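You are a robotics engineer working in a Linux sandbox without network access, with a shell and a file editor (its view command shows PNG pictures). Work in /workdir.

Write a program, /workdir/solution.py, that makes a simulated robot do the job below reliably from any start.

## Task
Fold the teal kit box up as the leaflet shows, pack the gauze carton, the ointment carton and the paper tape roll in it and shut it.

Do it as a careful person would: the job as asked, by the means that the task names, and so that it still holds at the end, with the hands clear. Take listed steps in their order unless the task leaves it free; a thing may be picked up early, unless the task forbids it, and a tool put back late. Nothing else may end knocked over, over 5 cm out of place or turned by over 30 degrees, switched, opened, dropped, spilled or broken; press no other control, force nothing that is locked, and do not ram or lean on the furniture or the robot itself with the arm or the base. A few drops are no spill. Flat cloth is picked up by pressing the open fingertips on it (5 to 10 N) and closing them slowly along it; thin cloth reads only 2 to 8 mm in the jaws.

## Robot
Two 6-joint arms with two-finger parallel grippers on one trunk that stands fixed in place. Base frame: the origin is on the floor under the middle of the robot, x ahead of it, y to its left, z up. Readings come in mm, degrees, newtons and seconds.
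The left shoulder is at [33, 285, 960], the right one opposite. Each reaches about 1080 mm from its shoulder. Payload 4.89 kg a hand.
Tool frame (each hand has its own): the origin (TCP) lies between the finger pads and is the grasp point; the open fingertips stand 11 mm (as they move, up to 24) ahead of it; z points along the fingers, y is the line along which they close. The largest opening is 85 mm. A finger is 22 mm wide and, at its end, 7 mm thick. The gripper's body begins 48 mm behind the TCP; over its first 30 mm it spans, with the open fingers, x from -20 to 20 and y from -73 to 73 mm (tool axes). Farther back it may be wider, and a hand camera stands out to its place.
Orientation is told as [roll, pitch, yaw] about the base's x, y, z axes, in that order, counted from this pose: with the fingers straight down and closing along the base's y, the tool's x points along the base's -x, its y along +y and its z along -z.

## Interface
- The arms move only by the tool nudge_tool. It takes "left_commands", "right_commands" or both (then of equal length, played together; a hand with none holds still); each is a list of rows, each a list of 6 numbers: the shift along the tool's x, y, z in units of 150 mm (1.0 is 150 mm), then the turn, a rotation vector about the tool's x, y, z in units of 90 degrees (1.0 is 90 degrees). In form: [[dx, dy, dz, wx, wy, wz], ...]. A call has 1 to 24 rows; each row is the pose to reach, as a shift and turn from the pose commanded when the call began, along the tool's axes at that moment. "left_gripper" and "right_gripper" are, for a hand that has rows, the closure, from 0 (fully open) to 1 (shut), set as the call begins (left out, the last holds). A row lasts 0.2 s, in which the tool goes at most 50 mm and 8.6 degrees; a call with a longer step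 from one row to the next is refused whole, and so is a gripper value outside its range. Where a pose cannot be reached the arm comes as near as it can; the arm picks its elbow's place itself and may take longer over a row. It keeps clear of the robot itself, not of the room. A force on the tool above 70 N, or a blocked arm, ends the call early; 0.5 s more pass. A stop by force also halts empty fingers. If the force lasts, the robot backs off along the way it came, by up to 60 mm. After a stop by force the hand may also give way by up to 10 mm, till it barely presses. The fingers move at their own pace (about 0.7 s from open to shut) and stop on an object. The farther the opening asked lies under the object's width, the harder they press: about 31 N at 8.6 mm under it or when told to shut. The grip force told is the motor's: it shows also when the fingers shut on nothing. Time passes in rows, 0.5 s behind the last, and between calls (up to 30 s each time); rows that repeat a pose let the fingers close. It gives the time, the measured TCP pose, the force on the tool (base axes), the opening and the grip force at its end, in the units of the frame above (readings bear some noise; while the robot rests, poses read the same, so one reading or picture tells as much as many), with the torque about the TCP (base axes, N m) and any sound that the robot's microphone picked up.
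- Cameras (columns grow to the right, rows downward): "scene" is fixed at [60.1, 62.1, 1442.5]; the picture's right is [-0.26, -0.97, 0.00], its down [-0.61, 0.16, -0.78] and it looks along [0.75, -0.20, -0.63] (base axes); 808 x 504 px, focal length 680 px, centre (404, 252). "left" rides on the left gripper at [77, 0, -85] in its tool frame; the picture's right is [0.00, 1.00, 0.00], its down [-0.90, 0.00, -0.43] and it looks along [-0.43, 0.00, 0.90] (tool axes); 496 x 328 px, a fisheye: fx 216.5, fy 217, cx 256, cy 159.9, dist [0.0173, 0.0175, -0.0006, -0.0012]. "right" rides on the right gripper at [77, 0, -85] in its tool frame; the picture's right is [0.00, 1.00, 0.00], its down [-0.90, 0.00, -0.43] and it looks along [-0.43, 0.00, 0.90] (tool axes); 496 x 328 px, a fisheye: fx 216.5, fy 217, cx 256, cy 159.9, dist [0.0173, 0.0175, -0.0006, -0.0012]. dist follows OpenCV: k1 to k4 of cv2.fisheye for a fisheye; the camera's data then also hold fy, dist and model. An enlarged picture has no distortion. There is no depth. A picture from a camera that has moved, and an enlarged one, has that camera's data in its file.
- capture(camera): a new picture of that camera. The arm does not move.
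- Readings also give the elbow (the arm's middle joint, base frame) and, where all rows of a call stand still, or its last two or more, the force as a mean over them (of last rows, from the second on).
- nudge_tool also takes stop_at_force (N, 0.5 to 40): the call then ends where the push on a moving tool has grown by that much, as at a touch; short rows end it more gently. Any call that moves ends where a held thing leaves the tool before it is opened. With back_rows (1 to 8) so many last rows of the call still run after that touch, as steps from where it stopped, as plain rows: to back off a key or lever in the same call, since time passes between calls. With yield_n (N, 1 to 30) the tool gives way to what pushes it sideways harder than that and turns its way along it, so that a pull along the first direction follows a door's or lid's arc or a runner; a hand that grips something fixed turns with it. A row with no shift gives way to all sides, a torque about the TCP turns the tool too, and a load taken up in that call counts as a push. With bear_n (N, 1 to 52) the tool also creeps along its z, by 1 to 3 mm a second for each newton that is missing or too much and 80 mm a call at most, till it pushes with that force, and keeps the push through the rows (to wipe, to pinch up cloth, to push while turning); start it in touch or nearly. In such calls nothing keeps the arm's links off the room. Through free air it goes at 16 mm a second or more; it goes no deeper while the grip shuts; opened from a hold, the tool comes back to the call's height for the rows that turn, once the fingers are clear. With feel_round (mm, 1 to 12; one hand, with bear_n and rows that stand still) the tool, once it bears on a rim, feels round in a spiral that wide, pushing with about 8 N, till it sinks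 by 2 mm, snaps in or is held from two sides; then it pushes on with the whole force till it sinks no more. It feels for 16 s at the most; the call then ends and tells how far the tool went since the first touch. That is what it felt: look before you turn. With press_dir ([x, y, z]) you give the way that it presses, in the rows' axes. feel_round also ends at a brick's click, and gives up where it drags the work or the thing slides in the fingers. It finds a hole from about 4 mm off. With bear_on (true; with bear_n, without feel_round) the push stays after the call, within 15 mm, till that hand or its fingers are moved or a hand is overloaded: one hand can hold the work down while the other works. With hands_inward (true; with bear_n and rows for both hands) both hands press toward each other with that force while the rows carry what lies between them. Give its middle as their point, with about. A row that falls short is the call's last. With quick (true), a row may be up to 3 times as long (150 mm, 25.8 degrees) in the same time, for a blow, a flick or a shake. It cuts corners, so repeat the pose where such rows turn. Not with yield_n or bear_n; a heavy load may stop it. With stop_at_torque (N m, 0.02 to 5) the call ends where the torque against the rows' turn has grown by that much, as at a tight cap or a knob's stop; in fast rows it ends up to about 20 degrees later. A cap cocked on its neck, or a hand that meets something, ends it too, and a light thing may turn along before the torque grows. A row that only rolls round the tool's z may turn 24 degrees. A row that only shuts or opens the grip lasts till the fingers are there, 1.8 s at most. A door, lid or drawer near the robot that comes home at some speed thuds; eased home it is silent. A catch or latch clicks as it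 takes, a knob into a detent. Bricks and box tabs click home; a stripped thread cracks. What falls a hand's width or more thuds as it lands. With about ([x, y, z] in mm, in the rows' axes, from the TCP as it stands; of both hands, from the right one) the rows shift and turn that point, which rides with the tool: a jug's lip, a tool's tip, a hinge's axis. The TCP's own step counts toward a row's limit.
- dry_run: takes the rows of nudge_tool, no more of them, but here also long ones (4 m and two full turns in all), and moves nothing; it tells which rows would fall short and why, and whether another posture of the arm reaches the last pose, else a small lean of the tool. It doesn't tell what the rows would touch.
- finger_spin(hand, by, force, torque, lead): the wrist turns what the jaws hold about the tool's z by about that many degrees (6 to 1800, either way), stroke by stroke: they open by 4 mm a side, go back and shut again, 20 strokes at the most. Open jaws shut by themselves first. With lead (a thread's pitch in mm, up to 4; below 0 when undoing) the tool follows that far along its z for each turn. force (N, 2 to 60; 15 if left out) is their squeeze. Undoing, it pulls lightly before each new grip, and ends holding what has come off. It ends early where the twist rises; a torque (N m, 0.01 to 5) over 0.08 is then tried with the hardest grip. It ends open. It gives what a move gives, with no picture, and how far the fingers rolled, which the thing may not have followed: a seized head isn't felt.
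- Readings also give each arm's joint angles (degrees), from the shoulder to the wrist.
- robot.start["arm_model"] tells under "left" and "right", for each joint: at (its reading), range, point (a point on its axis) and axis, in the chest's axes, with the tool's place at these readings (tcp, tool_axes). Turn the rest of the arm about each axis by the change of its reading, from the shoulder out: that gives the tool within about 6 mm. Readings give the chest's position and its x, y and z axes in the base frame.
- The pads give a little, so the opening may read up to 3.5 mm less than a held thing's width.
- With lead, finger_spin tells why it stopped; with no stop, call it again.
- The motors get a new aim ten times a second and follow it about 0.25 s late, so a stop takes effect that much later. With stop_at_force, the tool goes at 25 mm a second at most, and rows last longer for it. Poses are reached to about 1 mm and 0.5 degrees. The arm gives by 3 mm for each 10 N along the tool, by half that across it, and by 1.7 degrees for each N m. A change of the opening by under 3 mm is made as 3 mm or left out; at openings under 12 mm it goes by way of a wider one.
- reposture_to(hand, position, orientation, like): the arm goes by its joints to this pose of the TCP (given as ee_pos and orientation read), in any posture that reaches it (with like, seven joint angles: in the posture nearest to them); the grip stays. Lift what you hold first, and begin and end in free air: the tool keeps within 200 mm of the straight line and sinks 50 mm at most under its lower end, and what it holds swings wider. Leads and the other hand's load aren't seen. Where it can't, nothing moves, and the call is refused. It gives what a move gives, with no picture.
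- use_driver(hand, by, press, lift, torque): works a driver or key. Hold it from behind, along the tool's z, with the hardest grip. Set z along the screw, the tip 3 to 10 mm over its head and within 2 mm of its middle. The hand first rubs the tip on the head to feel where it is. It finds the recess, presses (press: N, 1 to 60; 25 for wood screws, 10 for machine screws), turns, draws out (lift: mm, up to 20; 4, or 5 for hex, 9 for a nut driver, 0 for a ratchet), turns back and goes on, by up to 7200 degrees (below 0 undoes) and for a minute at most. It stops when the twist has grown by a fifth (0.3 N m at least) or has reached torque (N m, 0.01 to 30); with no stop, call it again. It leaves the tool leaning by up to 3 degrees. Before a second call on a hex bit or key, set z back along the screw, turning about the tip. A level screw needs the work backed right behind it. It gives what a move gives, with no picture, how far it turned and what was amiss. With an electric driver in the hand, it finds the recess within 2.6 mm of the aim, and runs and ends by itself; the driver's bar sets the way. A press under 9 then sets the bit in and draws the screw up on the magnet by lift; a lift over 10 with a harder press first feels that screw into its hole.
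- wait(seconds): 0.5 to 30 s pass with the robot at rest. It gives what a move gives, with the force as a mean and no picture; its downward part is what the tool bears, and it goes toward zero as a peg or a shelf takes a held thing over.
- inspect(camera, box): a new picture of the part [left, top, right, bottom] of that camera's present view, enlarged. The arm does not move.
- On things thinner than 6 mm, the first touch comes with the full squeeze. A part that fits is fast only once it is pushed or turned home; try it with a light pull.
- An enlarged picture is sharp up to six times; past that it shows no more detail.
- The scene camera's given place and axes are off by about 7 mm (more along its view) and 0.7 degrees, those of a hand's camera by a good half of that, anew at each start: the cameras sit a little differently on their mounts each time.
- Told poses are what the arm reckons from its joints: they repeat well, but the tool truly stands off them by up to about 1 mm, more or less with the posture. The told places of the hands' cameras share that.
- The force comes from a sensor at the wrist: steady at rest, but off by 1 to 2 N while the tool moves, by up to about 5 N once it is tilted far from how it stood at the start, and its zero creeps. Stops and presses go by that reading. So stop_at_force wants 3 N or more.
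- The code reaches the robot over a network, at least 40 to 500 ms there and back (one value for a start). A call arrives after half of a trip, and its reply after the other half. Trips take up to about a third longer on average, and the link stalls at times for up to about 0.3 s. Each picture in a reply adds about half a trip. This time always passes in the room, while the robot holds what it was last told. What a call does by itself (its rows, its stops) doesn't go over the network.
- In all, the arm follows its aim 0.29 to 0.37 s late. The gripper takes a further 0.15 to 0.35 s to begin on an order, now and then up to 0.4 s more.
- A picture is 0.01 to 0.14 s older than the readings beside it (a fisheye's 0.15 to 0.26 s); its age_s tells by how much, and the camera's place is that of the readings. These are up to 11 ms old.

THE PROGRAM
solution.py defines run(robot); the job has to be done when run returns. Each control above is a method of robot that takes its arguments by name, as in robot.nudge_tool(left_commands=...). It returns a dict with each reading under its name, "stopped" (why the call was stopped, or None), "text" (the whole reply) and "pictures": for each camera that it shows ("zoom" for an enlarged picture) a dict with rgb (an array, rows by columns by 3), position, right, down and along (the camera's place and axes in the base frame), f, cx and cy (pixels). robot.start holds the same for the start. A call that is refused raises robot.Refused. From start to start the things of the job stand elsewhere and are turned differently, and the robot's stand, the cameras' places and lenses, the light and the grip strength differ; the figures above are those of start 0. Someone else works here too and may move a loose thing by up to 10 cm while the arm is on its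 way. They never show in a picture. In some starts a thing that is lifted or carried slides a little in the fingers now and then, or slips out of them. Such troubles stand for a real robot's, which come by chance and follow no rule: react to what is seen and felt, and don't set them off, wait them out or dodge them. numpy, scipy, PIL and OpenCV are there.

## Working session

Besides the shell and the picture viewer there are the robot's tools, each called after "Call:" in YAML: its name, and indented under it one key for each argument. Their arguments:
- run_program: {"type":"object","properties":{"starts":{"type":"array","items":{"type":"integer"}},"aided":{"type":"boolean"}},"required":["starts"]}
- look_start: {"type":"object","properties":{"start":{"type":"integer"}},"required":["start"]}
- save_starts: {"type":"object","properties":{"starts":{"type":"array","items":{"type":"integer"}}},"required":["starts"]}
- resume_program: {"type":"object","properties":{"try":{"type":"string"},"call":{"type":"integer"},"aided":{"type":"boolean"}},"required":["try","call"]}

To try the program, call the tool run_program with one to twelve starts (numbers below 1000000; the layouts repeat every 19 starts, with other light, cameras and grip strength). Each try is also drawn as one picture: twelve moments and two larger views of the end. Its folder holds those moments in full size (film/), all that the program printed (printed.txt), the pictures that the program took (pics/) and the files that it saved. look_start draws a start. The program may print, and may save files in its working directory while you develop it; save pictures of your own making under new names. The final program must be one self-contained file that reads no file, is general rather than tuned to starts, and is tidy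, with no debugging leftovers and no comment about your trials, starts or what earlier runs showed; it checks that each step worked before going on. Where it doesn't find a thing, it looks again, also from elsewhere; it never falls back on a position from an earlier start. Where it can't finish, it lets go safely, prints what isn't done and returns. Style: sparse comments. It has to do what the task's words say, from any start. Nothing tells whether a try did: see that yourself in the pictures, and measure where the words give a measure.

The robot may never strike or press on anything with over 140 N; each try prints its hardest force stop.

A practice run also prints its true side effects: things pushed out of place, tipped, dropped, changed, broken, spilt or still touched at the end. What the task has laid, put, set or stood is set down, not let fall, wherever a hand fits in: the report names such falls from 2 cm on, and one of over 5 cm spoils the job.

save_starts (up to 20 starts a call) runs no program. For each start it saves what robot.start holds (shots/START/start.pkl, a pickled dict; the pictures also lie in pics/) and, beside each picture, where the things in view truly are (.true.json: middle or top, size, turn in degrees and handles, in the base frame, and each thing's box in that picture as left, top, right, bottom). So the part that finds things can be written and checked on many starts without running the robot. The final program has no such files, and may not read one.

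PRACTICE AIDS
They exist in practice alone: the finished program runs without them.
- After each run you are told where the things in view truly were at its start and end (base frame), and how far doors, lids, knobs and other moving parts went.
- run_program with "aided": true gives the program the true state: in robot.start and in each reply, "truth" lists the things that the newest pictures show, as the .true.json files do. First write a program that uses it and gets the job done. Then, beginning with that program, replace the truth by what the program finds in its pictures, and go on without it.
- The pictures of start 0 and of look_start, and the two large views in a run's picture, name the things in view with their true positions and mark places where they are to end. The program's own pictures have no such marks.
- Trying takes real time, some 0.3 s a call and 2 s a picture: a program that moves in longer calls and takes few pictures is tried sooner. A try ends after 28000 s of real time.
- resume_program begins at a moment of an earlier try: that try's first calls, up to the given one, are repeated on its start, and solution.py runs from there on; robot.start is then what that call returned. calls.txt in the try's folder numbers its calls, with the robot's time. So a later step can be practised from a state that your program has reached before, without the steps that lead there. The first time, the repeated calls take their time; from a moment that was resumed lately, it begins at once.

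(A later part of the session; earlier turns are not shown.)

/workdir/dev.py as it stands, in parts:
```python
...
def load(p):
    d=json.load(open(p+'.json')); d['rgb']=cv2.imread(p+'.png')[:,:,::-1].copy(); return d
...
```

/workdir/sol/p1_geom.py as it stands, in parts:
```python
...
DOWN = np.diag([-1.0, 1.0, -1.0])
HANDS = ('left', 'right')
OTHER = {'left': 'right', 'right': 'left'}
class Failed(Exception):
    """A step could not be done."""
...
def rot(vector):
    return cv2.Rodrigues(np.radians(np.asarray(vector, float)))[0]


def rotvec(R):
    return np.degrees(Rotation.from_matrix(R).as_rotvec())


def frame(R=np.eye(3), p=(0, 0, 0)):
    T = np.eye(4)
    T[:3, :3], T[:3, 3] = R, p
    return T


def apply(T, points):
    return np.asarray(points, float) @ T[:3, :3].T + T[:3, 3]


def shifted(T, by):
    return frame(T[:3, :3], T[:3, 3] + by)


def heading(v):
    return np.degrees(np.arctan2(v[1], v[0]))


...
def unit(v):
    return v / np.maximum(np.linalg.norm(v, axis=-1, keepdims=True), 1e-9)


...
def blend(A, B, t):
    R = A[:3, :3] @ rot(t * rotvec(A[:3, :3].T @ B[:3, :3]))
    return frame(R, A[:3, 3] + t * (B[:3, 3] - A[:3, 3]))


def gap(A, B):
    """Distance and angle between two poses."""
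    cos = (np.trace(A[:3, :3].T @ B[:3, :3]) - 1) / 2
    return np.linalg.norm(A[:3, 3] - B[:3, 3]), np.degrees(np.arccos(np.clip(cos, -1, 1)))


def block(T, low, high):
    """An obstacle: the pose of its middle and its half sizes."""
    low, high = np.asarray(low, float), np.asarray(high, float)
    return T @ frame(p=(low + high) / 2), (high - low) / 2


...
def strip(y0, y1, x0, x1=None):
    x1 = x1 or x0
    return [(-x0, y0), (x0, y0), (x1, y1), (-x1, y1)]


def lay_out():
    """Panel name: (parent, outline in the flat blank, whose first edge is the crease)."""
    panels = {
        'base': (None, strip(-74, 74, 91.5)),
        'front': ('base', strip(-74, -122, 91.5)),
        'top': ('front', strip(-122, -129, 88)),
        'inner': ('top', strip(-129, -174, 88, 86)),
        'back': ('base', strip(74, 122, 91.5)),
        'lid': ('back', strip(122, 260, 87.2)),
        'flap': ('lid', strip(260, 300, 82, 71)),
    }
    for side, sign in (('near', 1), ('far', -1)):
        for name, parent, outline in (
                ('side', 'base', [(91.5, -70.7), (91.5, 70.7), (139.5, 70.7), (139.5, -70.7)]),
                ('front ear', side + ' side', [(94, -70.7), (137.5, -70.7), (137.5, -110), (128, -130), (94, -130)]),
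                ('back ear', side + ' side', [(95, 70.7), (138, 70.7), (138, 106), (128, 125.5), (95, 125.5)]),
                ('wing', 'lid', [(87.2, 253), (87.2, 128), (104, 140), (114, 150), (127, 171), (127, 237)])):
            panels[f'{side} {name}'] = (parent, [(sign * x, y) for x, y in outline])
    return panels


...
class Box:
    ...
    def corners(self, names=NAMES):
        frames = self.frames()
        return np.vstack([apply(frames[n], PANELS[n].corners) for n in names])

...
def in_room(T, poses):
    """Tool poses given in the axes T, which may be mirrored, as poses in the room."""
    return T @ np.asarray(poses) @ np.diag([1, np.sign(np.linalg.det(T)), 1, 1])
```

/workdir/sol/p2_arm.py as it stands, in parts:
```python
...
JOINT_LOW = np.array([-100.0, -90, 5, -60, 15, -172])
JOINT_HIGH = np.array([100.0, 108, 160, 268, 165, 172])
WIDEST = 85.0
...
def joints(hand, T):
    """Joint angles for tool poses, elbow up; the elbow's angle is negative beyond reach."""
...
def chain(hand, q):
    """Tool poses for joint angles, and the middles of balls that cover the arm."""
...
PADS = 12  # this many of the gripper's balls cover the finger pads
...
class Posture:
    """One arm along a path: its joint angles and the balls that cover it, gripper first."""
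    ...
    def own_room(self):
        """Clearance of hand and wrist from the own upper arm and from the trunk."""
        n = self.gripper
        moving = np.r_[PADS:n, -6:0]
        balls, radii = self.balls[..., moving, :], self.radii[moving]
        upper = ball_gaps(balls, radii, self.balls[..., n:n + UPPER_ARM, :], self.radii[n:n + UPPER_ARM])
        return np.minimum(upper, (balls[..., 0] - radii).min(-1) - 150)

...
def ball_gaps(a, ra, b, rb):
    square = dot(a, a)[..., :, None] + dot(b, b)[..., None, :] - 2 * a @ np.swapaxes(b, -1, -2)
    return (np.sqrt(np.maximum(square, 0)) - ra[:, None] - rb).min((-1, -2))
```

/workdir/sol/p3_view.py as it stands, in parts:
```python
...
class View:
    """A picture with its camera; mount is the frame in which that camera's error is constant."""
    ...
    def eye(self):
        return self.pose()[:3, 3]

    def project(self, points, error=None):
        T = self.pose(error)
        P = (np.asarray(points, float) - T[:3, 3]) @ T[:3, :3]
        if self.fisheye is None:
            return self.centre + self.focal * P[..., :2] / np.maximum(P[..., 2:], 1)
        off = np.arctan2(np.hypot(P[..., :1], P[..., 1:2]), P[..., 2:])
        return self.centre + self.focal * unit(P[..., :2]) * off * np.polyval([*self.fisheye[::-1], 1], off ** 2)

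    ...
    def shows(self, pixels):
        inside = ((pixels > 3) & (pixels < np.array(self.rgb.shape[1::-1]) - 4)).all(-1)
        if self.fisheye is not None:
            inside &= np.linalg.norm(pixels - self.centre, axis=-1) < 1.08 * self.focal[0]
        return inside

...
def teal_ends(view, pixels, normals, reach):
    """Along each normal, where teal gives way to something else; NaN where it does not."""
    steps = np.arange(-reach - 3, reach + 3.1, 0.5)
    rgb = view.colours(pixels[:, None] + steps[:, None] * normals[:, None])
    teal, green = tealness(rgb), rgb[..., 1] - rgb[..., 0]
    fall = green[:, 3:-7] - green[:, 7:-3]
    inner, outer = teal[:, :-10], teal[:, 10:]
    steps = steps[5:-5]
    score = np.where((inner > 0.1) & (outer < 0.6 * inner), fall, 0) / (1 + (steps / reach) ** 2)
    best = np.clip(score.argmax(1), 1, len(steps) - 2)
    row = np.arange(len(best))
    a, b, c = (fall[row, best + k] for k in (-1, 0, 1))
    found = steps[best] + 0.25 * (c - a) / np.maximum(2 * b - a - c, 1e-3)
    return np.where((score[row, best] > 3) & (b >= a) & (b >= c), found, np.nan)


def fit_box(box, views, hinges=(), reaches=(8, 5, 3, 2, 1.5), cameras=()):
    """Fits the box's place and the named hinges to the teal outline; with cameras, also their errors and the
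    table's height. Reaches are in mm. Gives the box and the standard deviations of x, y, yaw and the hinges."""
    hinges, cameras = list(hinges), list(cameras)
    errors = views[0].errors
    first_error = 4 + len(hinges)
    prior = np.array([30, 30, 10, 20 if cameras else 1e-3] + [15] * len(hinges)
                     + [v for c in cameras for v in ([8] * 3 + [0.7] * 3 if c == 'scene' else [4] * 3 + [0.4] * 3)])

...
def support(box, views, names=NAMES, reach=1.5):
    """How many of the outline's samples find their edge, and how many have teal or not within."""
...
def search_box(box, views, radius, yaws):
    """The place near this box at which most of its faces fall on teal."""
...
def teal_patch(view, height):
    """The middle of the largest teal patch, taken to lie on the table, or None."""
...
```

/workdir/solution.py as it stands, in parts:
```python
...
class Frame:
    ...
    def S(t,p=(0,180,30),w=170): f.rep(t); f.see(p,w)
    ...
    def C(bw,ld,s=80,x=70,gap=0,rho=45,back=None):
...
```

View /tmp/a.png

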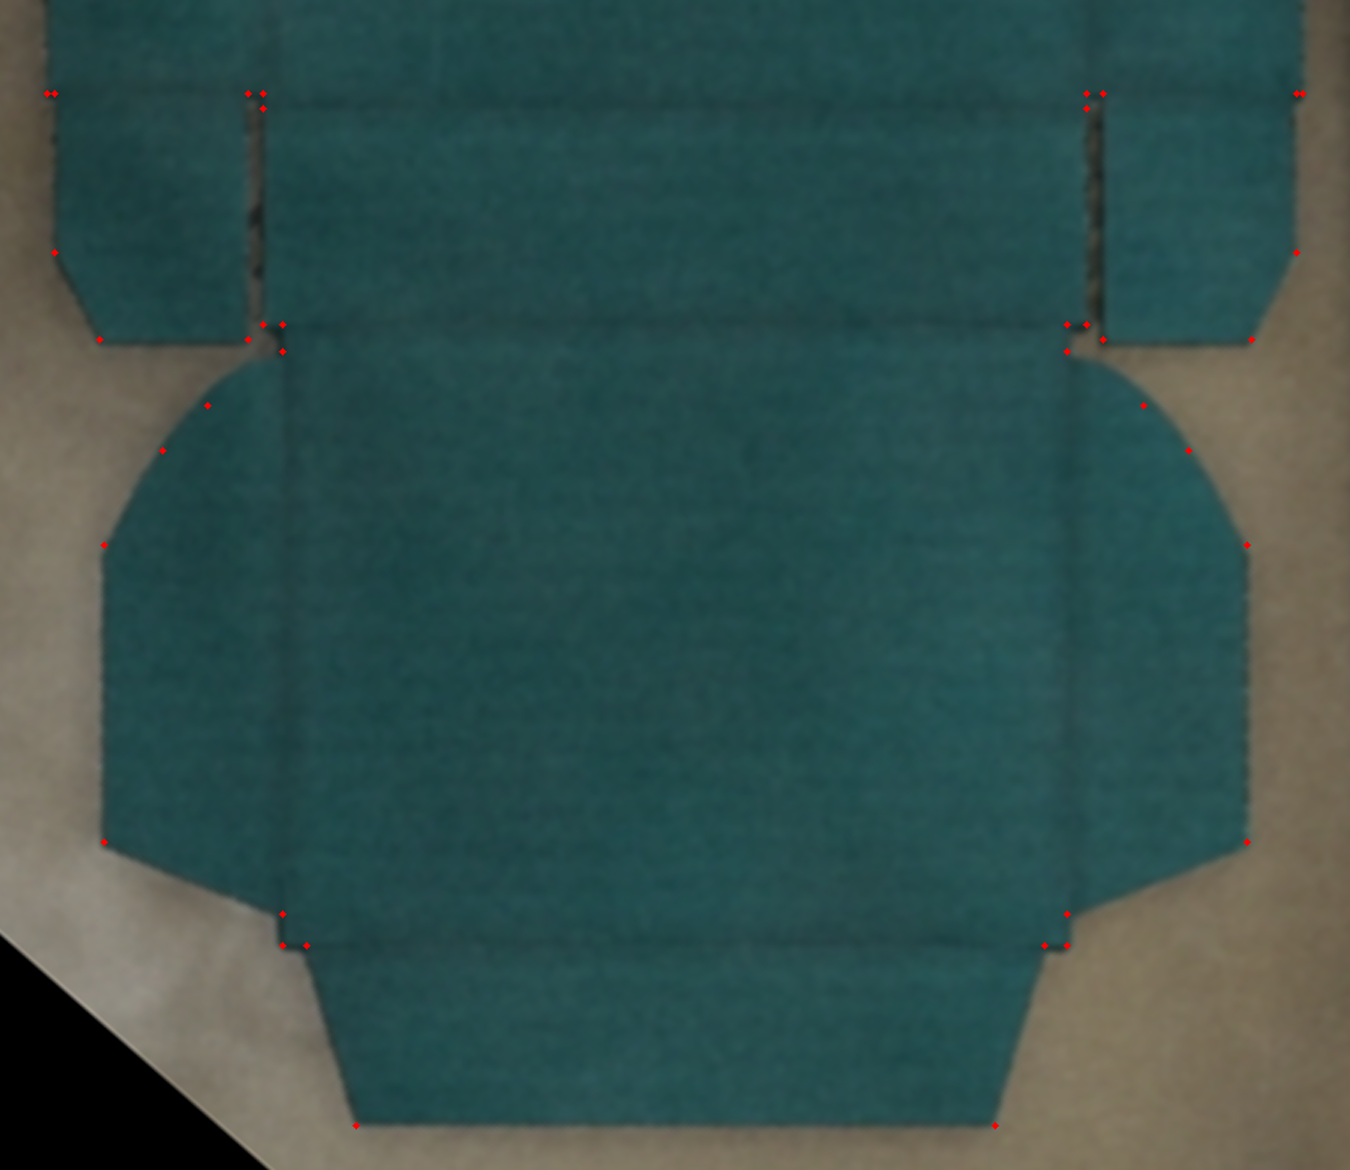

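```bash
cd /workdir && python - <<'EOF'
s=open('sol/p1_geom.py').read()
s=s.replace("[(95, 70.7), (138, 70.7), (138, 106), (128, 125.5), (95, 125.5)]","[(95, 70.7), (137.6, 70.7), (137.6, 106), (128, 126), (95, 126)]")
s=s.replace("""('wing', 'lid', [(87.2, 253), (87.2, 128), (104, 140), (114, 150), (127, 171), (127, 237)])):""","""('wing', 'lid', [(87.2, 254), (87.2, 128.5), (96, 131.5), (104, 138), (115, 151), (127, 171),
                                 (127, 237.5)])):""")
open('sol/p1_geom.py','w').write(s)
s=open('sol/p3_view.py').read()
a=s.index("    fall = green"); b=s.index("def fit_box")
s=s[:a]+'''    fall = green[:, 2:-6] - green[:, 6:-2]
    before, fall, after = fall[:, :-2], fall[:, 1:-1], fall[:, 2:]
    inner, outer, steps = teal[:, :-10], teal[:, 10:], steps[5:-5]
    edge = (inner > 0.1) & (outer < 0.65 * inner) & (fall > 4) & (fall >= before) & (fall >= after)
    best = np.arange(len(pixels)), (edge * fall / (1 + (steps / reach) ** 2)).argmax(1)
    finer = 0.25 * (after - before) / np.maximum(2 * fall - before - after, 1e-3)
    return np.where(edge, steps + finer, np.nan)[best]


'''+s[b:]
open('sol/p3_view.py','w').write(s)
EOF
cat > sol/p5_rig.py <<'EOF'
# ---------------------------------------------------------------- moving

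REST = np.array([-15.0, -8, 92, 84, 90, 0])


class Slipped(Failed):
    """A held thing left the fingers."""


class Rig:
    """The robot's controls, in poses of the room."""

    def __init__(self, robot):
        self.robot, self.reading = robot, robot.start
        self.aim = {h: self.pose(h) for h in HANDS}
        self.target = dict(self.aim)
        self.opening = {h: min(self.width(h), WIDEST) for h in HANDS}
        self.load = {h: () for h in HANDS}
        self.heard = ''
        self.errors = {camera: np.zeros(6) for camera in ('scene', *HANDS)}
        self.first_pose = dict(self.aim)
        self.first_view = {c: self.view(c, robot.start['pictures'].get(c) or robot.capture(camera=c)['pictures'][c])
                           for c in self.errors}

    def pose(self, hand):
        R = Rotation.from_euler('xyz', self.reading[hand + '_orientation'], degrees=True).as_matrix()
        return frame(R @ DOWN, self.reading[hand + '_ee_pos'])

    def force(self, hand):
        return np.array(self.reading[hand + '_force'], float)

    def width(self, hand):
        return self.reading[hand + '_grip_width']

    def note(self, reply):
        self.reading = reply
        self.heard += ' '.join(line for line in reply['text'].splitlines() if line.startswith('heard'))
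        return reply

    def wait(self, seconds):
        self.note(self.robot.wait(seconds=seconds))

    def view(self, camera, picture):
        return View(camera, picture, self.pose(camera)[:3, :3] if camera in HANDS else np.eye(3), self.errors)

    def look(self, camera, points=None):
        """A picture; with points, enlarged on them, or None where they are out of sight."""
        if points is None:
            return self.view(camera, self.robot.capture(camera=camera)['pictures'][camera])
        lens = self.first_view[camera]
        if camera in HANDS:
            points = apply(self.first_pose[camera] @ np.linalg.inv(self.pose(camera)), points)
        pixels = lens.project(points)
        pixels = pixels[lens.shows(pixels)]
        if len(pixels) < 4:
            return None
        size = np.array(lens.rgb.shape[1::-1])
        middle, half = (pixels.max(0) + pixels.min(0)) / 2, np.ptp(pixels, axis=0) / 2 + 12
        if (half > 0.36 * size).any():
            return self.look(camera)
        half = size * max((half / size).max(), 0.125)
        middle = np.clip(middle, half, size - half)
        reply = self.robot.inspect(camera=camera, box=[int(v) for v in (*(middle - half), *(middle + half))])
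        return self.view(camera, reply['pictures']['zoom'])

    def rows(self, keys, step, turn):
        """Key poses of both hands, filled in so that no step is too long, each with its key's number."""
        rows, last = [], self.aim
        for number, key in enumerate(keys):
            count = max(1, *(int(np.ceil(np.max(np.divide(gap(last[h], key[h]), (step, turn))))) for h in HANDS))
            rows += [(number, {h: blend(last[h], key[h], (k + 1) / count) for h in HANDS}) for k in range(count)]
            last = key
        return rows

    def move(self, paths, step=10.0, turn=6.0, rest=0, grip=None, **options):
        """Takes the hands through their poses together; a hand without a path keeps its target."""
        paths = {h: np.reshape(paths.get(h, self.target[h]), (-1, 4, 4)) for h in HANDS}
        keys = [{h: p[min(k, len(p) - 1)] for h, p in paths.items()} for k in range(max(map(len, paths.values())) + rest)]
        self.target = dict(keys[-1])
        self.opening.update(grip or {})
        grips = {h + '_gripper': float(1 - opening / WIDEST) for h, opening in (grip or {}).items()}
        rows, stops = self.rows(keys, step, turn), 0
        while rows:
            part, rows = rows[:24], rows[24:]
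            commands = {}
            for h in HANDS:
                steps = [np.linalg.inv(self.aim[h]) @ row[h] for _, row in part]
                commands[h + '_commands'] = [[*(S[:3, 3] / 150), *(rotvec(S[:3, :3]) / 90)] for S in steps]
            stop = self.note(self.robot.nudge_tool(**commands, **grips, **options))['stopped']
            self.aim, grips = dict(part[-1][1]), {}
            if not stop:
                continue
            self.aim = {h: self.pose(h) for h in HANDS}
            stops += 1
            if 'left the tool' in stop and not any(self.load.values()) and stops < 5:
                done = int(stop.split('row ')[1].split()[0].strip(':,'))
                rows = self.rows(keys[part[min(done, len(part)) - 1][0]:], step, turn)
                continue
            self.target = dict(self.aim)
            if 'as was asked' in stop:
                return True
            raise (Slipped if 'left the tool' in stop else Failed)(stop.split(';')[0])
        return False

    def grip(self, hand, opening):
        if abs(opening - self.opening[hand]) > 0.5:
            self.move({}, rest=4, grip={hand: opening})

    def settle(self, hands=HANDS):
        """In free air: the measured pose is what has been commanded."""
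        for hand in hands:
            self.aim[hand] = self.pose(hand)
            distance, angle = gap(self.aim[hand], self.target[hand])
            if distance > 20 or angle > 6:
                self.target[hand] = self.aim[hand]
                raise Failed(f'the {hand} hand did not get to its place')

    def posture(self, hand, poses=None):
        return Posture(hand, self.target[hand] if poses is None else poses, self.opening[hand], self.load[hand])

    def route(self, hand, start, goal, other, blocks):
        """A path by the joints from pose to pose that keeps clear of the blocks and the other arm, or None."""
        other = self.posture(OTHER[hand], other)

        def room(poses):
            arm = self.posture(hand, poses)
            return np.minimum(np.minimum(arm.room(blocks), arm.own_room()),
                              ball_gaps(arm.balls, arm.radii, other.balls, other.radii) - 10)

        ends = joints(hand, np.array([start, goal]))
        first, last = room(np.array([start, goal]))
        if last < -3:
            return None
        random = np.random.default_rng(0)
        lifts = sorted(itertools.product((0, 50, 110, 190), repeat=2), key=sum)
        for k in range(120):
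            up = lifts[k] if k < len(lifts) else lifts[random.integers(len(lifts))]
            raised = joints(hand, np.array([shifted(start, up[0] * Z), shifted(goal, up[1] * Z)]))
            raised[:, 2] = np.maximum(raised[:, 2], np.minimum(ends[:, 2], 15))
            via = [] if k < len(lifts) else [raised.mean(0) + random.normal([0, -10, -5, -10, 0, 0], 15)]
            stations = np.array([ends[0], raised[0], *via, raised[1], ends[1]])
            if (np.minimum(stations - JOINT_LOW, JOINT_HIGH - stations)[1:-1] < -2).any():
                continue
            q = np.vstack([np.linspace(a, b, int(np.max(np.abs(b - a) * [1, 1, 1, 0.6, 0.6, 0.3]) / 1.5) + 2)[1:]
                           for a, b in zip(stations, stations[1:])])
            poses = chain(hand, q)[0]
            away = np.linalg.norm(poses[:, None, :3, 3] - [start[:3, 3], goal[:3, 3]], axis=-1)
            needed = np.minimum(25, ([first - 4, last - 4] + 0.15 * away).min(1))
            if (room(poses) >= needed).all():
                return thinned(poses)
        return None

    def travel(self, goals, blocks):
        """Brings the hands to their goals, one after the other; one that is in the way goes to rest first."""
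        goals = [(h, T) for h, T in goals.items() if max(gap(self.target[h], T)) > 0.5]
        asides = [[]] + [[(h, chain(h, REST)[0])] for h in HANDS]
        asides += [asides[1] + asides[2], asides[2] + asides[1]]
        named = dict(goals)
        for aside, order in itertools.product(asides, itertools.permutations(goals)):
            poses, legs = dict(self.target), []
            for hand, goal in aside + list(order):
                path = self.route(hand, poses[hand], goal, poses[OTHER[hand]], blocks)
                if path is None:
                    break
                poses[hand] = goal
                legs.append((hand, path))
            else:
                for hand, path in legs:
                    self.move({hand: path}, step=48, turn=8.4, rest=2)
                    self.settle([hand])
                return
        raise Failed(f"no free way for the {' and '.join(named)} hand")


def thinned(poses):
    """As few of the poses as keep each step within one row."""
    kept = [poses[0]]
    for pose, following in zip(poses, poses[1:]):
        distance, angle = gap(kept[-1], following)
        if distance > 42 or angle > 8:
            kept.append(pose)
    return np.array(kept + [poses[-1]])


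# ---------------------------------------------------------------- choosing among ways to do a move

def tilt(spin, lean_x=0.0, lean_y=0.0):
    """Fingers down, the camera to -x at spin 0; the wrist leans toward +x and +y."""
    return rot([-lean_y, lean_x, 0]) @ rot(spin * Z) @ DOWN


def tool(point, R, anchor=(0, 0, 24)):
    return frame(R, np.asarray(point, float) - R @ anchor)


def strain(room, comfort):
    return np.where(room < 0, 1e3, 10 * np.clip(1 - room / comfort, 0, 1) ** 2)


class Ways:
    """Ways for one hand to do a move: paths of equal length, each with a cost and the choices that made it."""

    def __init__(self, make, choices, opening=0.0):
        self.make, self.opening = make, opening
        self.choices = [c[:-1] for c in choices]
        self.costs = np.array([c[-1] for c in choices], float)
        self.paths = np.array([make(*c) for c in self.choices])

    def rated(self, hand, T, walls, blocks, keep, load=()):
        """The best of them for this hand: their costs, numbers and postures.
        The finger pads may touch the blocks, but not the walls."""
        poses = in_room(T, self.paths)
        q = joints(hand, poses)
        slack = np.minimum(q - JOINT_LOW, JOINT_HIGH - q).min((1, 2))
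        jump = np.abs(np.diff(q[..., 5])).max(1, initial=0) > 150
        costs = self.costs + strain(slack, 20) + 1e3 * jump
        numbers = np.flatnonzero(costs < 1e3)
        if not len(numbers):
            return [], [], None
        arm = Posture(hand, poses[numbers], self.opening, load)
        costs = (costs[numbers] + strain(arm.own_room().min(1), 40) + strain(arm.room(walls).min(1), 30)
                 + strain(arm.room(blocks, PADS).min(1), 10))
        best = [k for k in np.argsort(costs)[:keep] if costs[k] < 1e3]
        return costs[best], numbers[best], Posture(hand, poses[numbers[best]], self.opening, load) if best else None


EOF
cat > sol/p7_survey.py <<'EOF'
def aimed(target, distance, R):
    """The tool pose whose camera has the target in the clear part of its picture."""
    return tool(target, R, np.array([77, 0, -85]) + distance * unit(np.array([-0.14, 0, 1])))

def run(robot):
    import pickle
    rig=Rig(robot); views=list(rig.first_view.values()); raw=[]
    c=teal_patch(views[0],740)
    box=search_box(Box(frame(p=c)),views,110,range(0,360,8))
    box,_=fit_box(box,views,reaches=(20,12,8,5,3,2),cameras=rig.errors)
    mid=apply(box.T,[0,55,0])
    roof=[block(frame(p=mid),(-2000,-2000,-500),(2000,2000,215))]
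    roof=[block(frame(p=[0,0,mid[2]]),(350,-2000,-500),(2000,2000,215))]
    for hand in HANDS:
        rig.travel({OTHER[hand]:chain(OTHER[hand],REST)[0]},roof)
        rig.grip(hand,0)
        ways=Ways(lambda s,lx,ly:[aimed(mid,400,tilt(s,lx,ly))],[(s,lx,ly,0) for s in range(0,360,30) for lx in (-30,-15,0,15) for ly in (-30,-15,0,15,30) if np.hypot(lx,ly)<35])
        costs,numbers,arm=ways.rated(hand,np.eye(4),roof,[],300)
        ok=(costs<8)&(np.abs(arm.q[:,0,5])<110)
        poses=arm.poses[ok,0]; chosen=[rig.pose(hand)]
        for k in range(3):
            far=[min(gap(P,C)[1]+2*np.degrees(np.arccos(np.clip(P[:3,2]@C[:3,2],-1,1))) for C in chosen) for P in poses]
            chosen.append(poses[np.argmax(far)])
        print(hand,len(poses))
        for P in sorted(chosen[1:],key=lambda P:joints(hand,P)[5]):
            rig.travel({hand:P},roof); views.append(rig.look(hand)); print(np.round(joints(hand,P)),np.round(P[:3,3]))
    rig.travel({h:chain(h,REST)[0] for h in HANDS},roof)
    views.append(rig.look('scene')); views.append(rig.look('scene',box.corners()))
    box,sd=fit_box(box,views,reaches=(8,5,3,2,1.5),cameras=rig.errors)
    print(box.T[:3,3].round(1),round(heading(box.T[:3,0]),1),sd.round(2),[support(box,[v]) for v in views])
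    pickle.dump([dict(v.__dict__,rgb=v.rgb.round().astype(np.uint8)) for v in views],open('views.pkl','wb'))
EOF
cat sol/p1_geom.py sol/p2_arm.py sol/p3_view.py sol/p5_rig.py sol/p7_survey.py > solution.py; python t_fit.py 2>&1 | sed 's/np.int64//g; s/np.float64//g' | tail -3
```

```text
16 [-1.31  0.33 -2.93] -0.0 [2.85 2.9  0.24] [((210), 243), ((239), 242), ((228), 246)] 0.8 0.4
17 [ 1.08 -0.53 -0.39] -0.5 [2.92 3.03 0.25] [((237), 239), ((190), 244), ((217), 253)] 0.8 0.3
18 [-3.34 -2.15 -0.3 ] -0.3 [2.88 2.93 0.25] [((241), 241), ((219), 251), ((232), 238)] 0.8 0.3
```

Call:
run_program:
  starts: [0,2]

```text
start 0: the program ran to its end; ended at 61 s after 23 calls; force stops 0; side effects: none; picture: runs/031_start0/film.png
truly, at the start (base frame, mm): teal kit box middle [728.0, -20.0, 741.0], turned -131.0 degrees; gauze carton middle [924.0, -357.0, 751.0], turned -38.0 degrees; teal kit box inside top [730.0, -21.0, 743.0], turned -131.0 degrees; ointment carton middle [1105.0, -297.0, 750.0], turned 153.0 degrees; paper tape roll middle [734.0, 243.0, 749.0], turned -72.0 degrees; teal kit box inner wall middle [613.0, 79.0, 741.0], turned to 0.0 degrees (shut 90.0, open 0.0); teal kit box left front ear middle [728.0, 132.0, 741.0], turned to -0.0 degrees (shut 90.0, open 0.0); teal kit box wall top middle [633.0, 62.0, 741.0], turned to -0.0 degrees (shut 90.0, open 0.0); teal kit box front wall middle [654.0, 44.0, 741.0], turned to -0.0 degrees (shut 90.0, open 0.0); teal kit box right back ear middle [727.0, -172.0, 741.0], turned to 0.0 degrees (shut 90.0, open 0.0); teal kit box right lid wing middle [807.0, -227.0, 741.0], turned to 0.0 degrees (shut 90.0, open 0.0); teal kit box left side middle [804.0, 67.0, 741.0], turned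 to 0.0 degrees (shut 90.0, open 0.0); teal kit box right side middle [653.0, -108.0, 741.0], turned to 0.0 degrees (shut 90.0, open 0.0); teal kit box right front ear middle [577.0, -43.0, 741.0], turned to -0.0 degrees (shut 90.0, open 0.0); teal kit box back wall middle [803.0, -84.0, 741.0], turned to -0.0 degrees (shut 90.0, open 0.0); teal kit box lid middle [873.0, -145.0, 741.0], turned to 0.0 degrees (shut 90.0, open 0.0)
truly, at the end (base frame, mm): teal kit box middle [728.0, -20.0, 741.0], turned -131.0 degrees; gauze carton middle [924.0, -357.0, 751.0], turned -38.0 degrees; teal kit box inside top [730.0, -21.0, 743.0], turned -131.0 degrees; ointment carton middle [1105.0, -297.0, 750.0], turned 153.0 degrees; paper tape roll middle [734.0, 243.0, 749.0], turned -72.0 degrees
truly, parts that move: teal kit box inner wall turns from 90 (shut) to 0 (open) degrees: 0 at the start, 0 to 0 on the way, 0 at the end; teal kit box left front ear turns from 90 (shut) to 0 (open) degrees: -0 at the start, -0 to -0 on the way, -0 at the end; teal kit box wall top turns from 90 (shut) to 0 (open) degrees: -0 at the start, -0 to -0 on the way, -0 at the end; teal kit box front wall turns from 90 (shut) to 0 (open) degrees: -0 at the start, -0 to -0 on the way, -0 at the end; teal kit box right back ear turns from 90 (shut) to 0 (open) degrees: 0 at the start, 0 to 0 on the way, 0 at the end; teal kit box right lid wing turns from 90 (shut) to 0 (open) degrees: 0 at the start, 0 to 0 on the way, 0 at the end; teal kit box left side turns from 90 (shut) to 0 (open) degrees: 0 at the start, 0 to 0 on the way, 0 at the end; teal kit box right side turns from 90 (shut) to 0 (open) degrees: 0 at the start, 0 to 0 on the way, 0 at the end
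left 72
[  46.   38.   70.  119.  122. -107.] [ 596. -140.  990.]
[  6.  64.  12.  63.  59. -88.] [ 843.   81. 1012.]
[ 3. 58. 26. 70. 60. 89.] [841. 118. 991.]
right 89
[  41.   55.   34.   80.  122. -107.] [671. 108. 992.]
[ -2.  16. 101. 133.  60. -88.] [ 687. -189. 1012.]
[ -6.  17. 103. 133.  59.  88.] [ 690. -227.  991.]
[728.  -20.7 739.5] -130.6 [0.13 0.11 0.06] [(np.int64(243), 244), (np.int64(190), 242), (np.int64(224), 249), (np.int64(244), 245), (np.int64(213), 215), (np.int64(231), 245), (np.int64(185), 199), (np.int64(205), 209), (np.int64(234), 235), (np.int64(242), 244), (np.int64(259), 268)]

start 2: the program ran to its end; ended at 64 s after 23 calls; force stops 0; side effects: none; picture: runs/031_start2/film.png
truly, at the start (base frame, mm): teal kit box middle [619.0, 316.0, 741.0], turned -83.0 degrees; gauze carton middle [994.0, 304.0, 751.0], turned 133.0 degrees; teal kit box inside top [621.0, 316.0, 743.0], turned -83.0 degrees; ointment carton middle [920.0, 549.0, 750.0], turned -51.0 degrees; paper tape roll middle [391.0, 340.0, 749.0], turned 145.0 degrees; teal kit box left front ear middle [505.0, 418.0, 741.0], turned to -0.0 degrees (shut 90.0, open 0.0); teal kit box right front ear middle [534.0, 189.0, 741.0], turned to -0.0 degrees (shut 90.0, open 0.0); teal kit box right side middle [633.0, 201.0, 741.0], turned to 0.0 degrees (shut 90.0, open 0.0); leaflet middle [640.0, 646.0, 873.0], turned 1.0 degrees; teal kit box inner wall middle [468.0, 297.0, 741.0], turned to 0.0 degrees (shut 90.0, open 0.0); teal kit box wall top middle [494.0, 300.0, 741.0], turned to -0.0 degrees (shut 90.0, open 0.0); teal kit box left side middle [604.0, 431.0, 741.0], turned to 0.0 degrees (shut 90.0, open 0.0); teal kit box front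 wall middle [521.0, 303.0, 741.0], turned to -0.0 degrees (shut 90.0, open 0.0); teal kit box right back ear middle [730.0, 214.0, 741.0], turned to 0.0 degrees (shut 90.0, open 0.0)
truly, at the end (base frame, mm): teal kit box middle [619.0, 316.0, 741.0], turned -83.0 degrees; gauze carton middle [994.0, 304.0, 751.0], turned 133.0 degrees; teal kit box inside top [621.0, 316.0, 743.0], turned -83.0 degrees; ointment carton middle [920.0, 549.0, 750.0], turned -51.0 degrees; paper tape roll middle [391.0, 340.0, 749.0], turned 145.0 degrees; teal kit box left front ear middle [505.0, 418.0, 741.0], turned to -0.0 degrees (shut 90.0, open 0.0); leaflet middle [640.0, 646.0, 873.0], turned 1.0 degrees; teal kit box left side middle [604.0, 431.0, 741.0], turned to 0.0 degrees (shut 90.0, open 0.0); teal kit box front wall middle [521.0, 303.0, 741.0], turned to -0.0 degrees (shut 90.0, open 0.0)
truly, parts that move: teal kit box left front ear turns from 90 (shut) to 0 (open) degrees: -0 at the start, -0 to -0 on the way, -0 at the end; teal kit box right front ear turns from 90 (shut) to 0 (open) degrees: -0 at the start, -0 to -0 on the way, -0 at the end; teal kit box right side turns from 90 (shut) to 0 (open) degrees: 0 at the start, 0 to 0 on the way, 0 at the end; teal kit box inner wall turns from 90 (shut) to 0 (open) degrees: 0 at the start, 0 to 0 on the way, 0 at the end; teal kit box wall top turns from 90 (shut) to 0 (open) degrees: -0 at the start, -0 to -0 on the way, -0 at the end; teal kit box left side turns from 90 (shut) to 0 (open) degrees: 0 at the start, 0 to 0 on the way, 0 at the end; teal kit box front wall turns from 90 (shut) to 0 (open) degrees: -0 at the start, -0 to -0 on the way, -0 at the end; teal kit box right back ear turns from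 90 (shut) to 0 (open) degrees: 0 at the start, 0 to 0 on the way, 0 at the end
left 133
[ 18.  53.  34.  62. 113. -96.] [739. 154. 992.]
[-25.  40.  57.  69.  70.  90.] [739. 495. 992.]
[ 12.  -5. 130. 152. 110.  97.] [ 518.  269. 1004.]
right 41
[  51.   35.   80.  146.  103. -102.] [503. 259. 992.]
[ 28.  44.  55. 115.  64. -28.] [ 684.  185. 1018.]
[22. 66. 15. 78. 57. 81.] [759. 155. 986.]
[618.3 315.8 738.1] -82.8 [0.14 0.12 0.06] [(np.int64(241), 241), (np.int64(211), 244), (np.int64(195), 246), (np.int64(207), 208), (np.int64(220), 222), (np.int64(224), 226), (np.int64(192), 213), (np.int64(212), 213), (np.int64(245), 246), (np.int64(241), 241), (np.int64(244), 244)]
```

```bash
cd /workdir && ls && ls sol exp && wc -l sol/*.py && cat sol/p1_geom.py sol/p2_arm.py
```

```text
arm.py
dev.py
exp
geo.py
kin.py
lib0.py
mont.py
pics
runs
shots
sol
solution.py
start0
t_fit.py
t_ov.py
t_res.py
exp:
e1.py
e10.py
e11.py
e12.py
e13.py
e2.py
e3.py
e4.py
e5.py
e6.py
e7.py
e8.py
e9.py

sol:
p1_geom.py
p2_arm.py
p3_view.py
p5_rig.py
p7_survey.py
  176 sol/p1_geom.py
  119 sol/p2_arm.py
  218 sol/p3_view.py
  226 sol/p5_rig.py
   31 sol/p7_survey.py
  770 total
"""Folds the kit box up from its blank, packs it and shuts it.

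Card can only be lifted from below, so the blank is worked with one side over the table's front edge.
Box axes: x toward that edge, y toward the lid, z up from the table; they are left-handed where the
blank lies the other way round. Lengths are in mm, angles in degrees, poses are 4 x 4 matrices.
"""
import itertools

import cv2
import numpy as np
from scipy.spatial.transform import Rotation

X, Y, Z = np.eye(3)
DOWN = np.diag([-1.0, 1.0, -1.0])
HANDS = ('left', 'right')
OTHER = {'left': 'right', 'right': 'left'}


class Failed(Exception):
    """A step could not be done."""


# ---------------------------------------------------------------- geometry

def rot(vector):
    return cv2.Rodrigues(np.radians(np.asarray(vector, float)))[0]


def rotvec(R):
    return np.degrees(Rotation.from_matrix(R).as_rotvec())


def frame(R=np.eye(3), p=(0, 0, 0)):
    T = np.eye(4)
    T[:3, :3], T[:3, 3] = R, p
    return T


def apply(T, points):
    return np.asarray(points, float) @ T[:3, :3].T + T[:3, 3]


def shifted(T, by):
    return frame(T[:3, :3], T[:3, 3] + by)


def heading(v):
    return np.degrees(np.arctan2(v[1], v[0]))


def wrap(angle, period=360):
    return (angle + period / 2) % period - period / 2


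def unit(v):
    return v / np.maximum(np.linalg.norm(v, axis=-1, keepdims=True), 1e-9)


def grid(*axes):
    return np.array(list(itertools.product(*axes)), float)


def span(first, last, step):
    return np.linspace(first, last, max(2, int(np.ceil(abs(last - first) / step)) + 1))


def blend(A, B, t):
    R = A[:3, :3] @ rot(t * rotvec(A[:3, :3].T @ B[:3, :3]))
    return frame(R, A[:3, 3] + t * (B[:3, 3] - A[:3, 3]))


def gap(A, B):
    """Distance and angle between two poses."""
    cos = (np.trace(A[:3, :3].T @ B[:3, :3]) - 1) / 2
    return np.linalg.norm(A[:3, 3] - B[:3, 3]), np.degrees(np.arccos(np.clip(cos, -1, 1)))


def block(T, low, high):
    """An obstacle: the pose of its middle and its half sizes."""
    low, high = np.asarray(low, float), np.asarray(high, float)
    return T @ frame(p=(low + high) / 2), (high - low) / 2


# ---------------------------------------------------------------- the box

SKIN = 1.4  # half the card's thickness


def strip(y0, y1, x0, x1=None):
    x1 = x1 or x0
    return [(-x0, y0), (x0, y0), (x1, y1), (-x1, y1)]


def lay_out():
    """Panel name: (parent, outline in the flat blank, whose first edge is the crease)."""
    panels = {
        'base': (None, strip(-74, 74, 91.5)),
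        'front': ('base', strip(-74, -122, 91.5)),
        'top': ('front', strip(-122, -129, 88)),
        'inner': ('top', strip(-129, -174, 88, 86)),
        'back': ('base', strip(74, 122, 91.5)),
        'lid': ('back', strip(122, 260, 87.2)),
        'flap': ('lid', strip(260, 300, 82, 71)),
    }
    for side, sign in (('near', 1), ('far', -1)):
        for name, parent, outline in (
                ('side', 'base', [(91.5, -70.7), (91.5, 70.7), (139.5, 70.7), (139.5, -70.7)]),
                ('front ear', side + ' side', [(94, -70.7), (137.5, -70.7), (137.5, -110), (128, -130), (94, -130)]),
                ('back ear', side + ' side', [(95, 70.7), (137.6, 70.7), (137.6, 106), (128, 126), (95, 126)]),
                ('wing', 'lid', [(87.2, 254), (87.2, 128.5), (96, 131.5), (104, 138), (115, 151), (127, 171),
                                 (127, 237.5)])):
            panels[f'{side} {name}'] = (parent, [(sign * x, y) for x, y in outline])
    return panels


class Panel:
    def __init__(self, parent, outline):
        self.parent = parent
        self.corners = np.c_[np.array(outline, float), np.zeros(len(outline))]
        self.ends = np.roll(self.corners, -1, axis=0)
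        normals = np.cross(unit(self.ends - self.corners), Z)
        self.normals = normals * np.sign(np.sum(normals * (self.corners - self.corners.mean(0)), 1))[:, None]
        self.limits = np.sum(self.normals * self.corners, 1)
        self.out = -self.normals[0]
        self.low, self.high = self.corners.min(0) - SKIN * Z, self.corners.max(0) + SKIN * Z

    def holds(self, points, rim=0.0):
        return (points @ self.normals.T - self.limits).max(-1) < rim

    def bent(self, angle):
        R = rot(angle * np.cross(self.out, Z))
        return frame(R, self.corners[0] - R @ self.corners[0])


PANELS = {name: Panel(*data) for name, data in lay_out().items()}
NAMES = list(PANELS)


def family(name):
    """A panel and all that hang on it."""
    return [name] + [n for child in NAMES if PANELS[child].parent == name for n in family(child)]


def panel_frames(angles):
    """From flat coordinates to box axes, for each panel."""
    frames = {'base': frame(p=SKIN * Z)}
    for name in NAMES[1:]:
        frames[name] = frames[PANELS[name].parent] @ PANELS[name].bent(angles.get(name, 0.0))
    return frames


class Box:
    def __init__(self, T, angles=None):
        self.T = T
        self.angles = dict.fromkeys(NAMES[1:], 0.0) | (angles or {})

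    def moved(self, shift=(0, 0, 0), yaw=0.0, angles=None):
        return Box(frame(rot(yaw * Z) @ self.T[:3, :3], self.T[:3, 3] + shift), self.angles | (angles or {}))

    def frames(self):
        return {name: self.T @ F for name, F in panel_frames(self.angles).items()}

    def corners(self, names=NAMES):
        frames = self.frames()
        return np.vstack([apply(frames[n], PANELS[n].corners) for n in names])

    def blocks(self, names=NAMES):
        frames = self.frames()
        return [block(frames[n], PANELS[n].low, PANELS[n].high) for n in names]


def in_room(T, poses):
    """Tool poses given in the axes T, which may be mirrored, as poses in the room."""
    return T @ np.asarray(poses) @ np.diag([1, np.sign(np.linalg.det(T)), 1, 1])


# ---------------------------------------------------------------- the arms

ARM_BASE = np.array([60.0, 420.0, 960.0])
MIRROR = {'left': np.array([1.0, 1, 1]), 'right': np.array([1.0, -1, 1])}
UPPER, FORE, OFFSET, LINK, TOOL = 425.0, 392.0, 134.0, 100.0, 242.0
JOINT_LOW = np.array([-100.0, -90, 5, -60, 15, -172])
JOINT_HIGH = np.array([100.0, 108, 160, 268, 165, 172])
WIDEST = 85.0


def dot(a, b):
    return np.sum(a * b, -1)


def joints(hand, T):
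    """Joint angles for tool poses, elbow up; the elbow's angle is negative beyond reach."""
    x, z = T[..., :3, 0] * MIRROR[hand], T[..., :3, 2] * MIRROR[hand]
    wrist = T[..., :3, 3] * MIRROR[hand] - TOOL * z - ARM_BASE
    pan = np.arctan2(wrist[..., 1], wrist[..., 0]) + np.arcsin(
        OFFSET / np.maximum(OFFSET, np.hypot(wrist[..., 0], wrist[..., 1])))
    out = np.stack([np.cos(pan), np.sin(pan), 0 * pan], -1)
    across = np.cross(Z, out)
    link = unit(np.cross(z, across))
    tip = wrist - LINK * link
    r, h = dot(tip, out), tip[..., 2]
    cos = (r * r + h * h - UPPER ** 2 - FORE ** 2) / (2 * UPPER * FORE)
    elbow = np.arccos(np.clip(cos, -1, 1))
    shoulder = np.arctan2(r, h) - np.arctan2(FORE * np.sin(elbow), UPPER + FORE * np.cos(elbow))
    pitch = np.arctan2(-link[..., 2], dot(link, out))
    return np.degrees(np.stack([
        -pan, shoulder, elbow - np.maximum(cos - 1, 0), shoulder + elbow - pitch,
        np.arccos(np.clip(-dot(z, across), -1, 1)), np.arctan2(dot(x, np.cross(z, link)), -dot(x, link))], -1))


ARM_RADII = np.array([78.0] * 2 + [66.0] * 2 + [52.0] * 4 + [64.0] * 3 + [46.0] * 5 + [46.0] * 8)
UPPER_ARM = 11  # this many of the arm's balls reach from its base to its elbow


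def chain(hand, q):
    """Tool poses for joint angles, and the middles of balls that cover the arm."""
    pan, shoulder, elbow, bend, tilt, spin = np.moveaxis(np.radians(q)[..., None], -2, 0)
    out = np.cos(pan) * X - np.sin(pan) * Y
    across = np.cross(Z, out)
    upper = UPPER * (np.sin(shoulder) * out + np.cos(shoulder) * Z)
    fore = FORE * (np.sin(shoulder + elbow) * out + np.cos(shoulder + elbow) * Z)
    link = np.cos(shoulder + elbow - bend) * out - np.sin(shoulder + elbow - bend) * Z
    z = -across * np.cos(tilt) - np.cross(link, across) * np.sin(tilt)
    x = np.cross(z, link) * np.sin(spin) - link * np.cos(spin)
    end = upper + fore
    wrist = end - OFFSET * across + LINK * link
    balls = ([0 * out + h * Z for h in (-120, 0)] + [-d * across for d in (70, 145)]
             + [t * upper - 138 * across for t in (0.2, 0.4, 0.6, 0.8)] + [upper - d * across for d in (140, 70, 0)]
             + [upper + t * fore - 7 * across for t in (0.2, 0.36, 0.52, 0.68, 0.84)]
             + [end - d * across for d in (-10, 55)] + [wrist - d * link for d in (115, 55)]
             + [wrist + d * z for d in (-15, 25, 65, 105)])
    x, z = x * MIRROR[hand], z * MIRROR[hand]
    T = np.zeros(x.shape[:-1] + (4, 4))
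    T[..., :3, :] = np.stack([x, np.cross(z, x), z, (wrist + ARM_BASE) * MIRROR[hand] + TOOL * z], -1)
    T[..., 3, 3] = 1
    return T, (np.stack(balls, -2) + ARM_BASE) * MIRROR[hand]


def tip_lead(opening):
    """How far the fingertips stand ahead of the TCP."""
    return 24 - 13 * (opening / WIDEST) ** 2


PADS = 12  # this many of the gripper's balls cover the finger pads


def gripper_balls(opening):
    g, t = opening / 2, tip_lead(opening)
    pads = [(x, s * (g + y), t - z, r) for s in (-1, 1) for x in (-6, 6)
            for y, z, r in ((3, 5, 5), (3.5, 17, 5.5), (7, 31, 6.5))]
    links = [(x, s * y, z, 11) for s in (-1, 1) for x in (-9, 9)
             for y, z in ((g + 14, t - 50), (0.6 * g + 38, -46), (0.3 * g + 52, -64), (0.2 * g + 38, -82))]
    body = [(0, 0, -62 + (opening < 20) * 20, 20), (0, 0, -105, 42), (77, 0, -89, 24), (-50, 0, -105, 27)]
    return np.array(pads + links + body, float)


class Posture:
    """One arm along a path: its joint angles and the balls that cover it, gripper first."""

    def __init__(self, hand, poses, opening, load=()):
        self.hand, self.poses = hand, np.asarray(poses)
        self.q = joints(hand, self.poses)
        grip = np.array([*gripper_balls(opening), *load])
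        held = np.einsum('...ij,kj->...ki', self.poses[..., :3, :3], grip[:, :3]) + self.poses[..., None, :3, 3]
        self.balls = np.concatenate([held, chain(hand, self.q)[1]], -2).astype(np.float32)
        self.radii = np.r_[grip[:, 3], ARM_RADII].astype(np.float32)
        self.gripper = len(grip)

    def joint_room(self):
        return np.minimum(self.q - JOINT_LOW, JOINT_HIGH - self.q).min(-1)

    def own_room(self):
        """Clearance of hand and wrist from the own upper arm and from the trunk."""
        n = self.gripper
        moving = np.r_[PADS:n, -6:0]
        balls, radii = self.balls[..., moving, :], self.radii[moving]
        upper = ball_gaps(balls, radii, self.balls[..., n:n + UPPER_ARM, :], self.radii[n:n + UPPER_ARM])
        return np.minimum(upper, (balls[..., 0] - radii).min(-1) - 150)

    def room(self, blocks, first=0):
        """Clearance from obstacles, of the balls from the given one on."""
        balls, radii = self.balls[..., first:, :], self.radii[first:]
        least = np.full(balls.shape[:-2], 500.0)
        for T, half in blocks:
            out = np.abs(balls @ T[:3, :3].astype(np.float32) - (T[:3, 3] @ T[:3, :3]).astype(np.float32)) - half.astype(np.float32)
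            distance = np.linalg.norm(np.maximum(out, 0), axis=-1) + np.minimum(out.max(-1), 0)
            least = np.minimum(least, (distance - radii).min(-1))
        return least


def ball_gaps(a, ra, b, rb):
    square = dot(a, a)[..., :, None] + dot(b, b)[..., None, :] - 2 * a @ np.swapaxes(b, -1, -2)
    return (np.sqrt(np.maximum(square, 0)) - ra[:, None] - rb).min((-1, -2))
```

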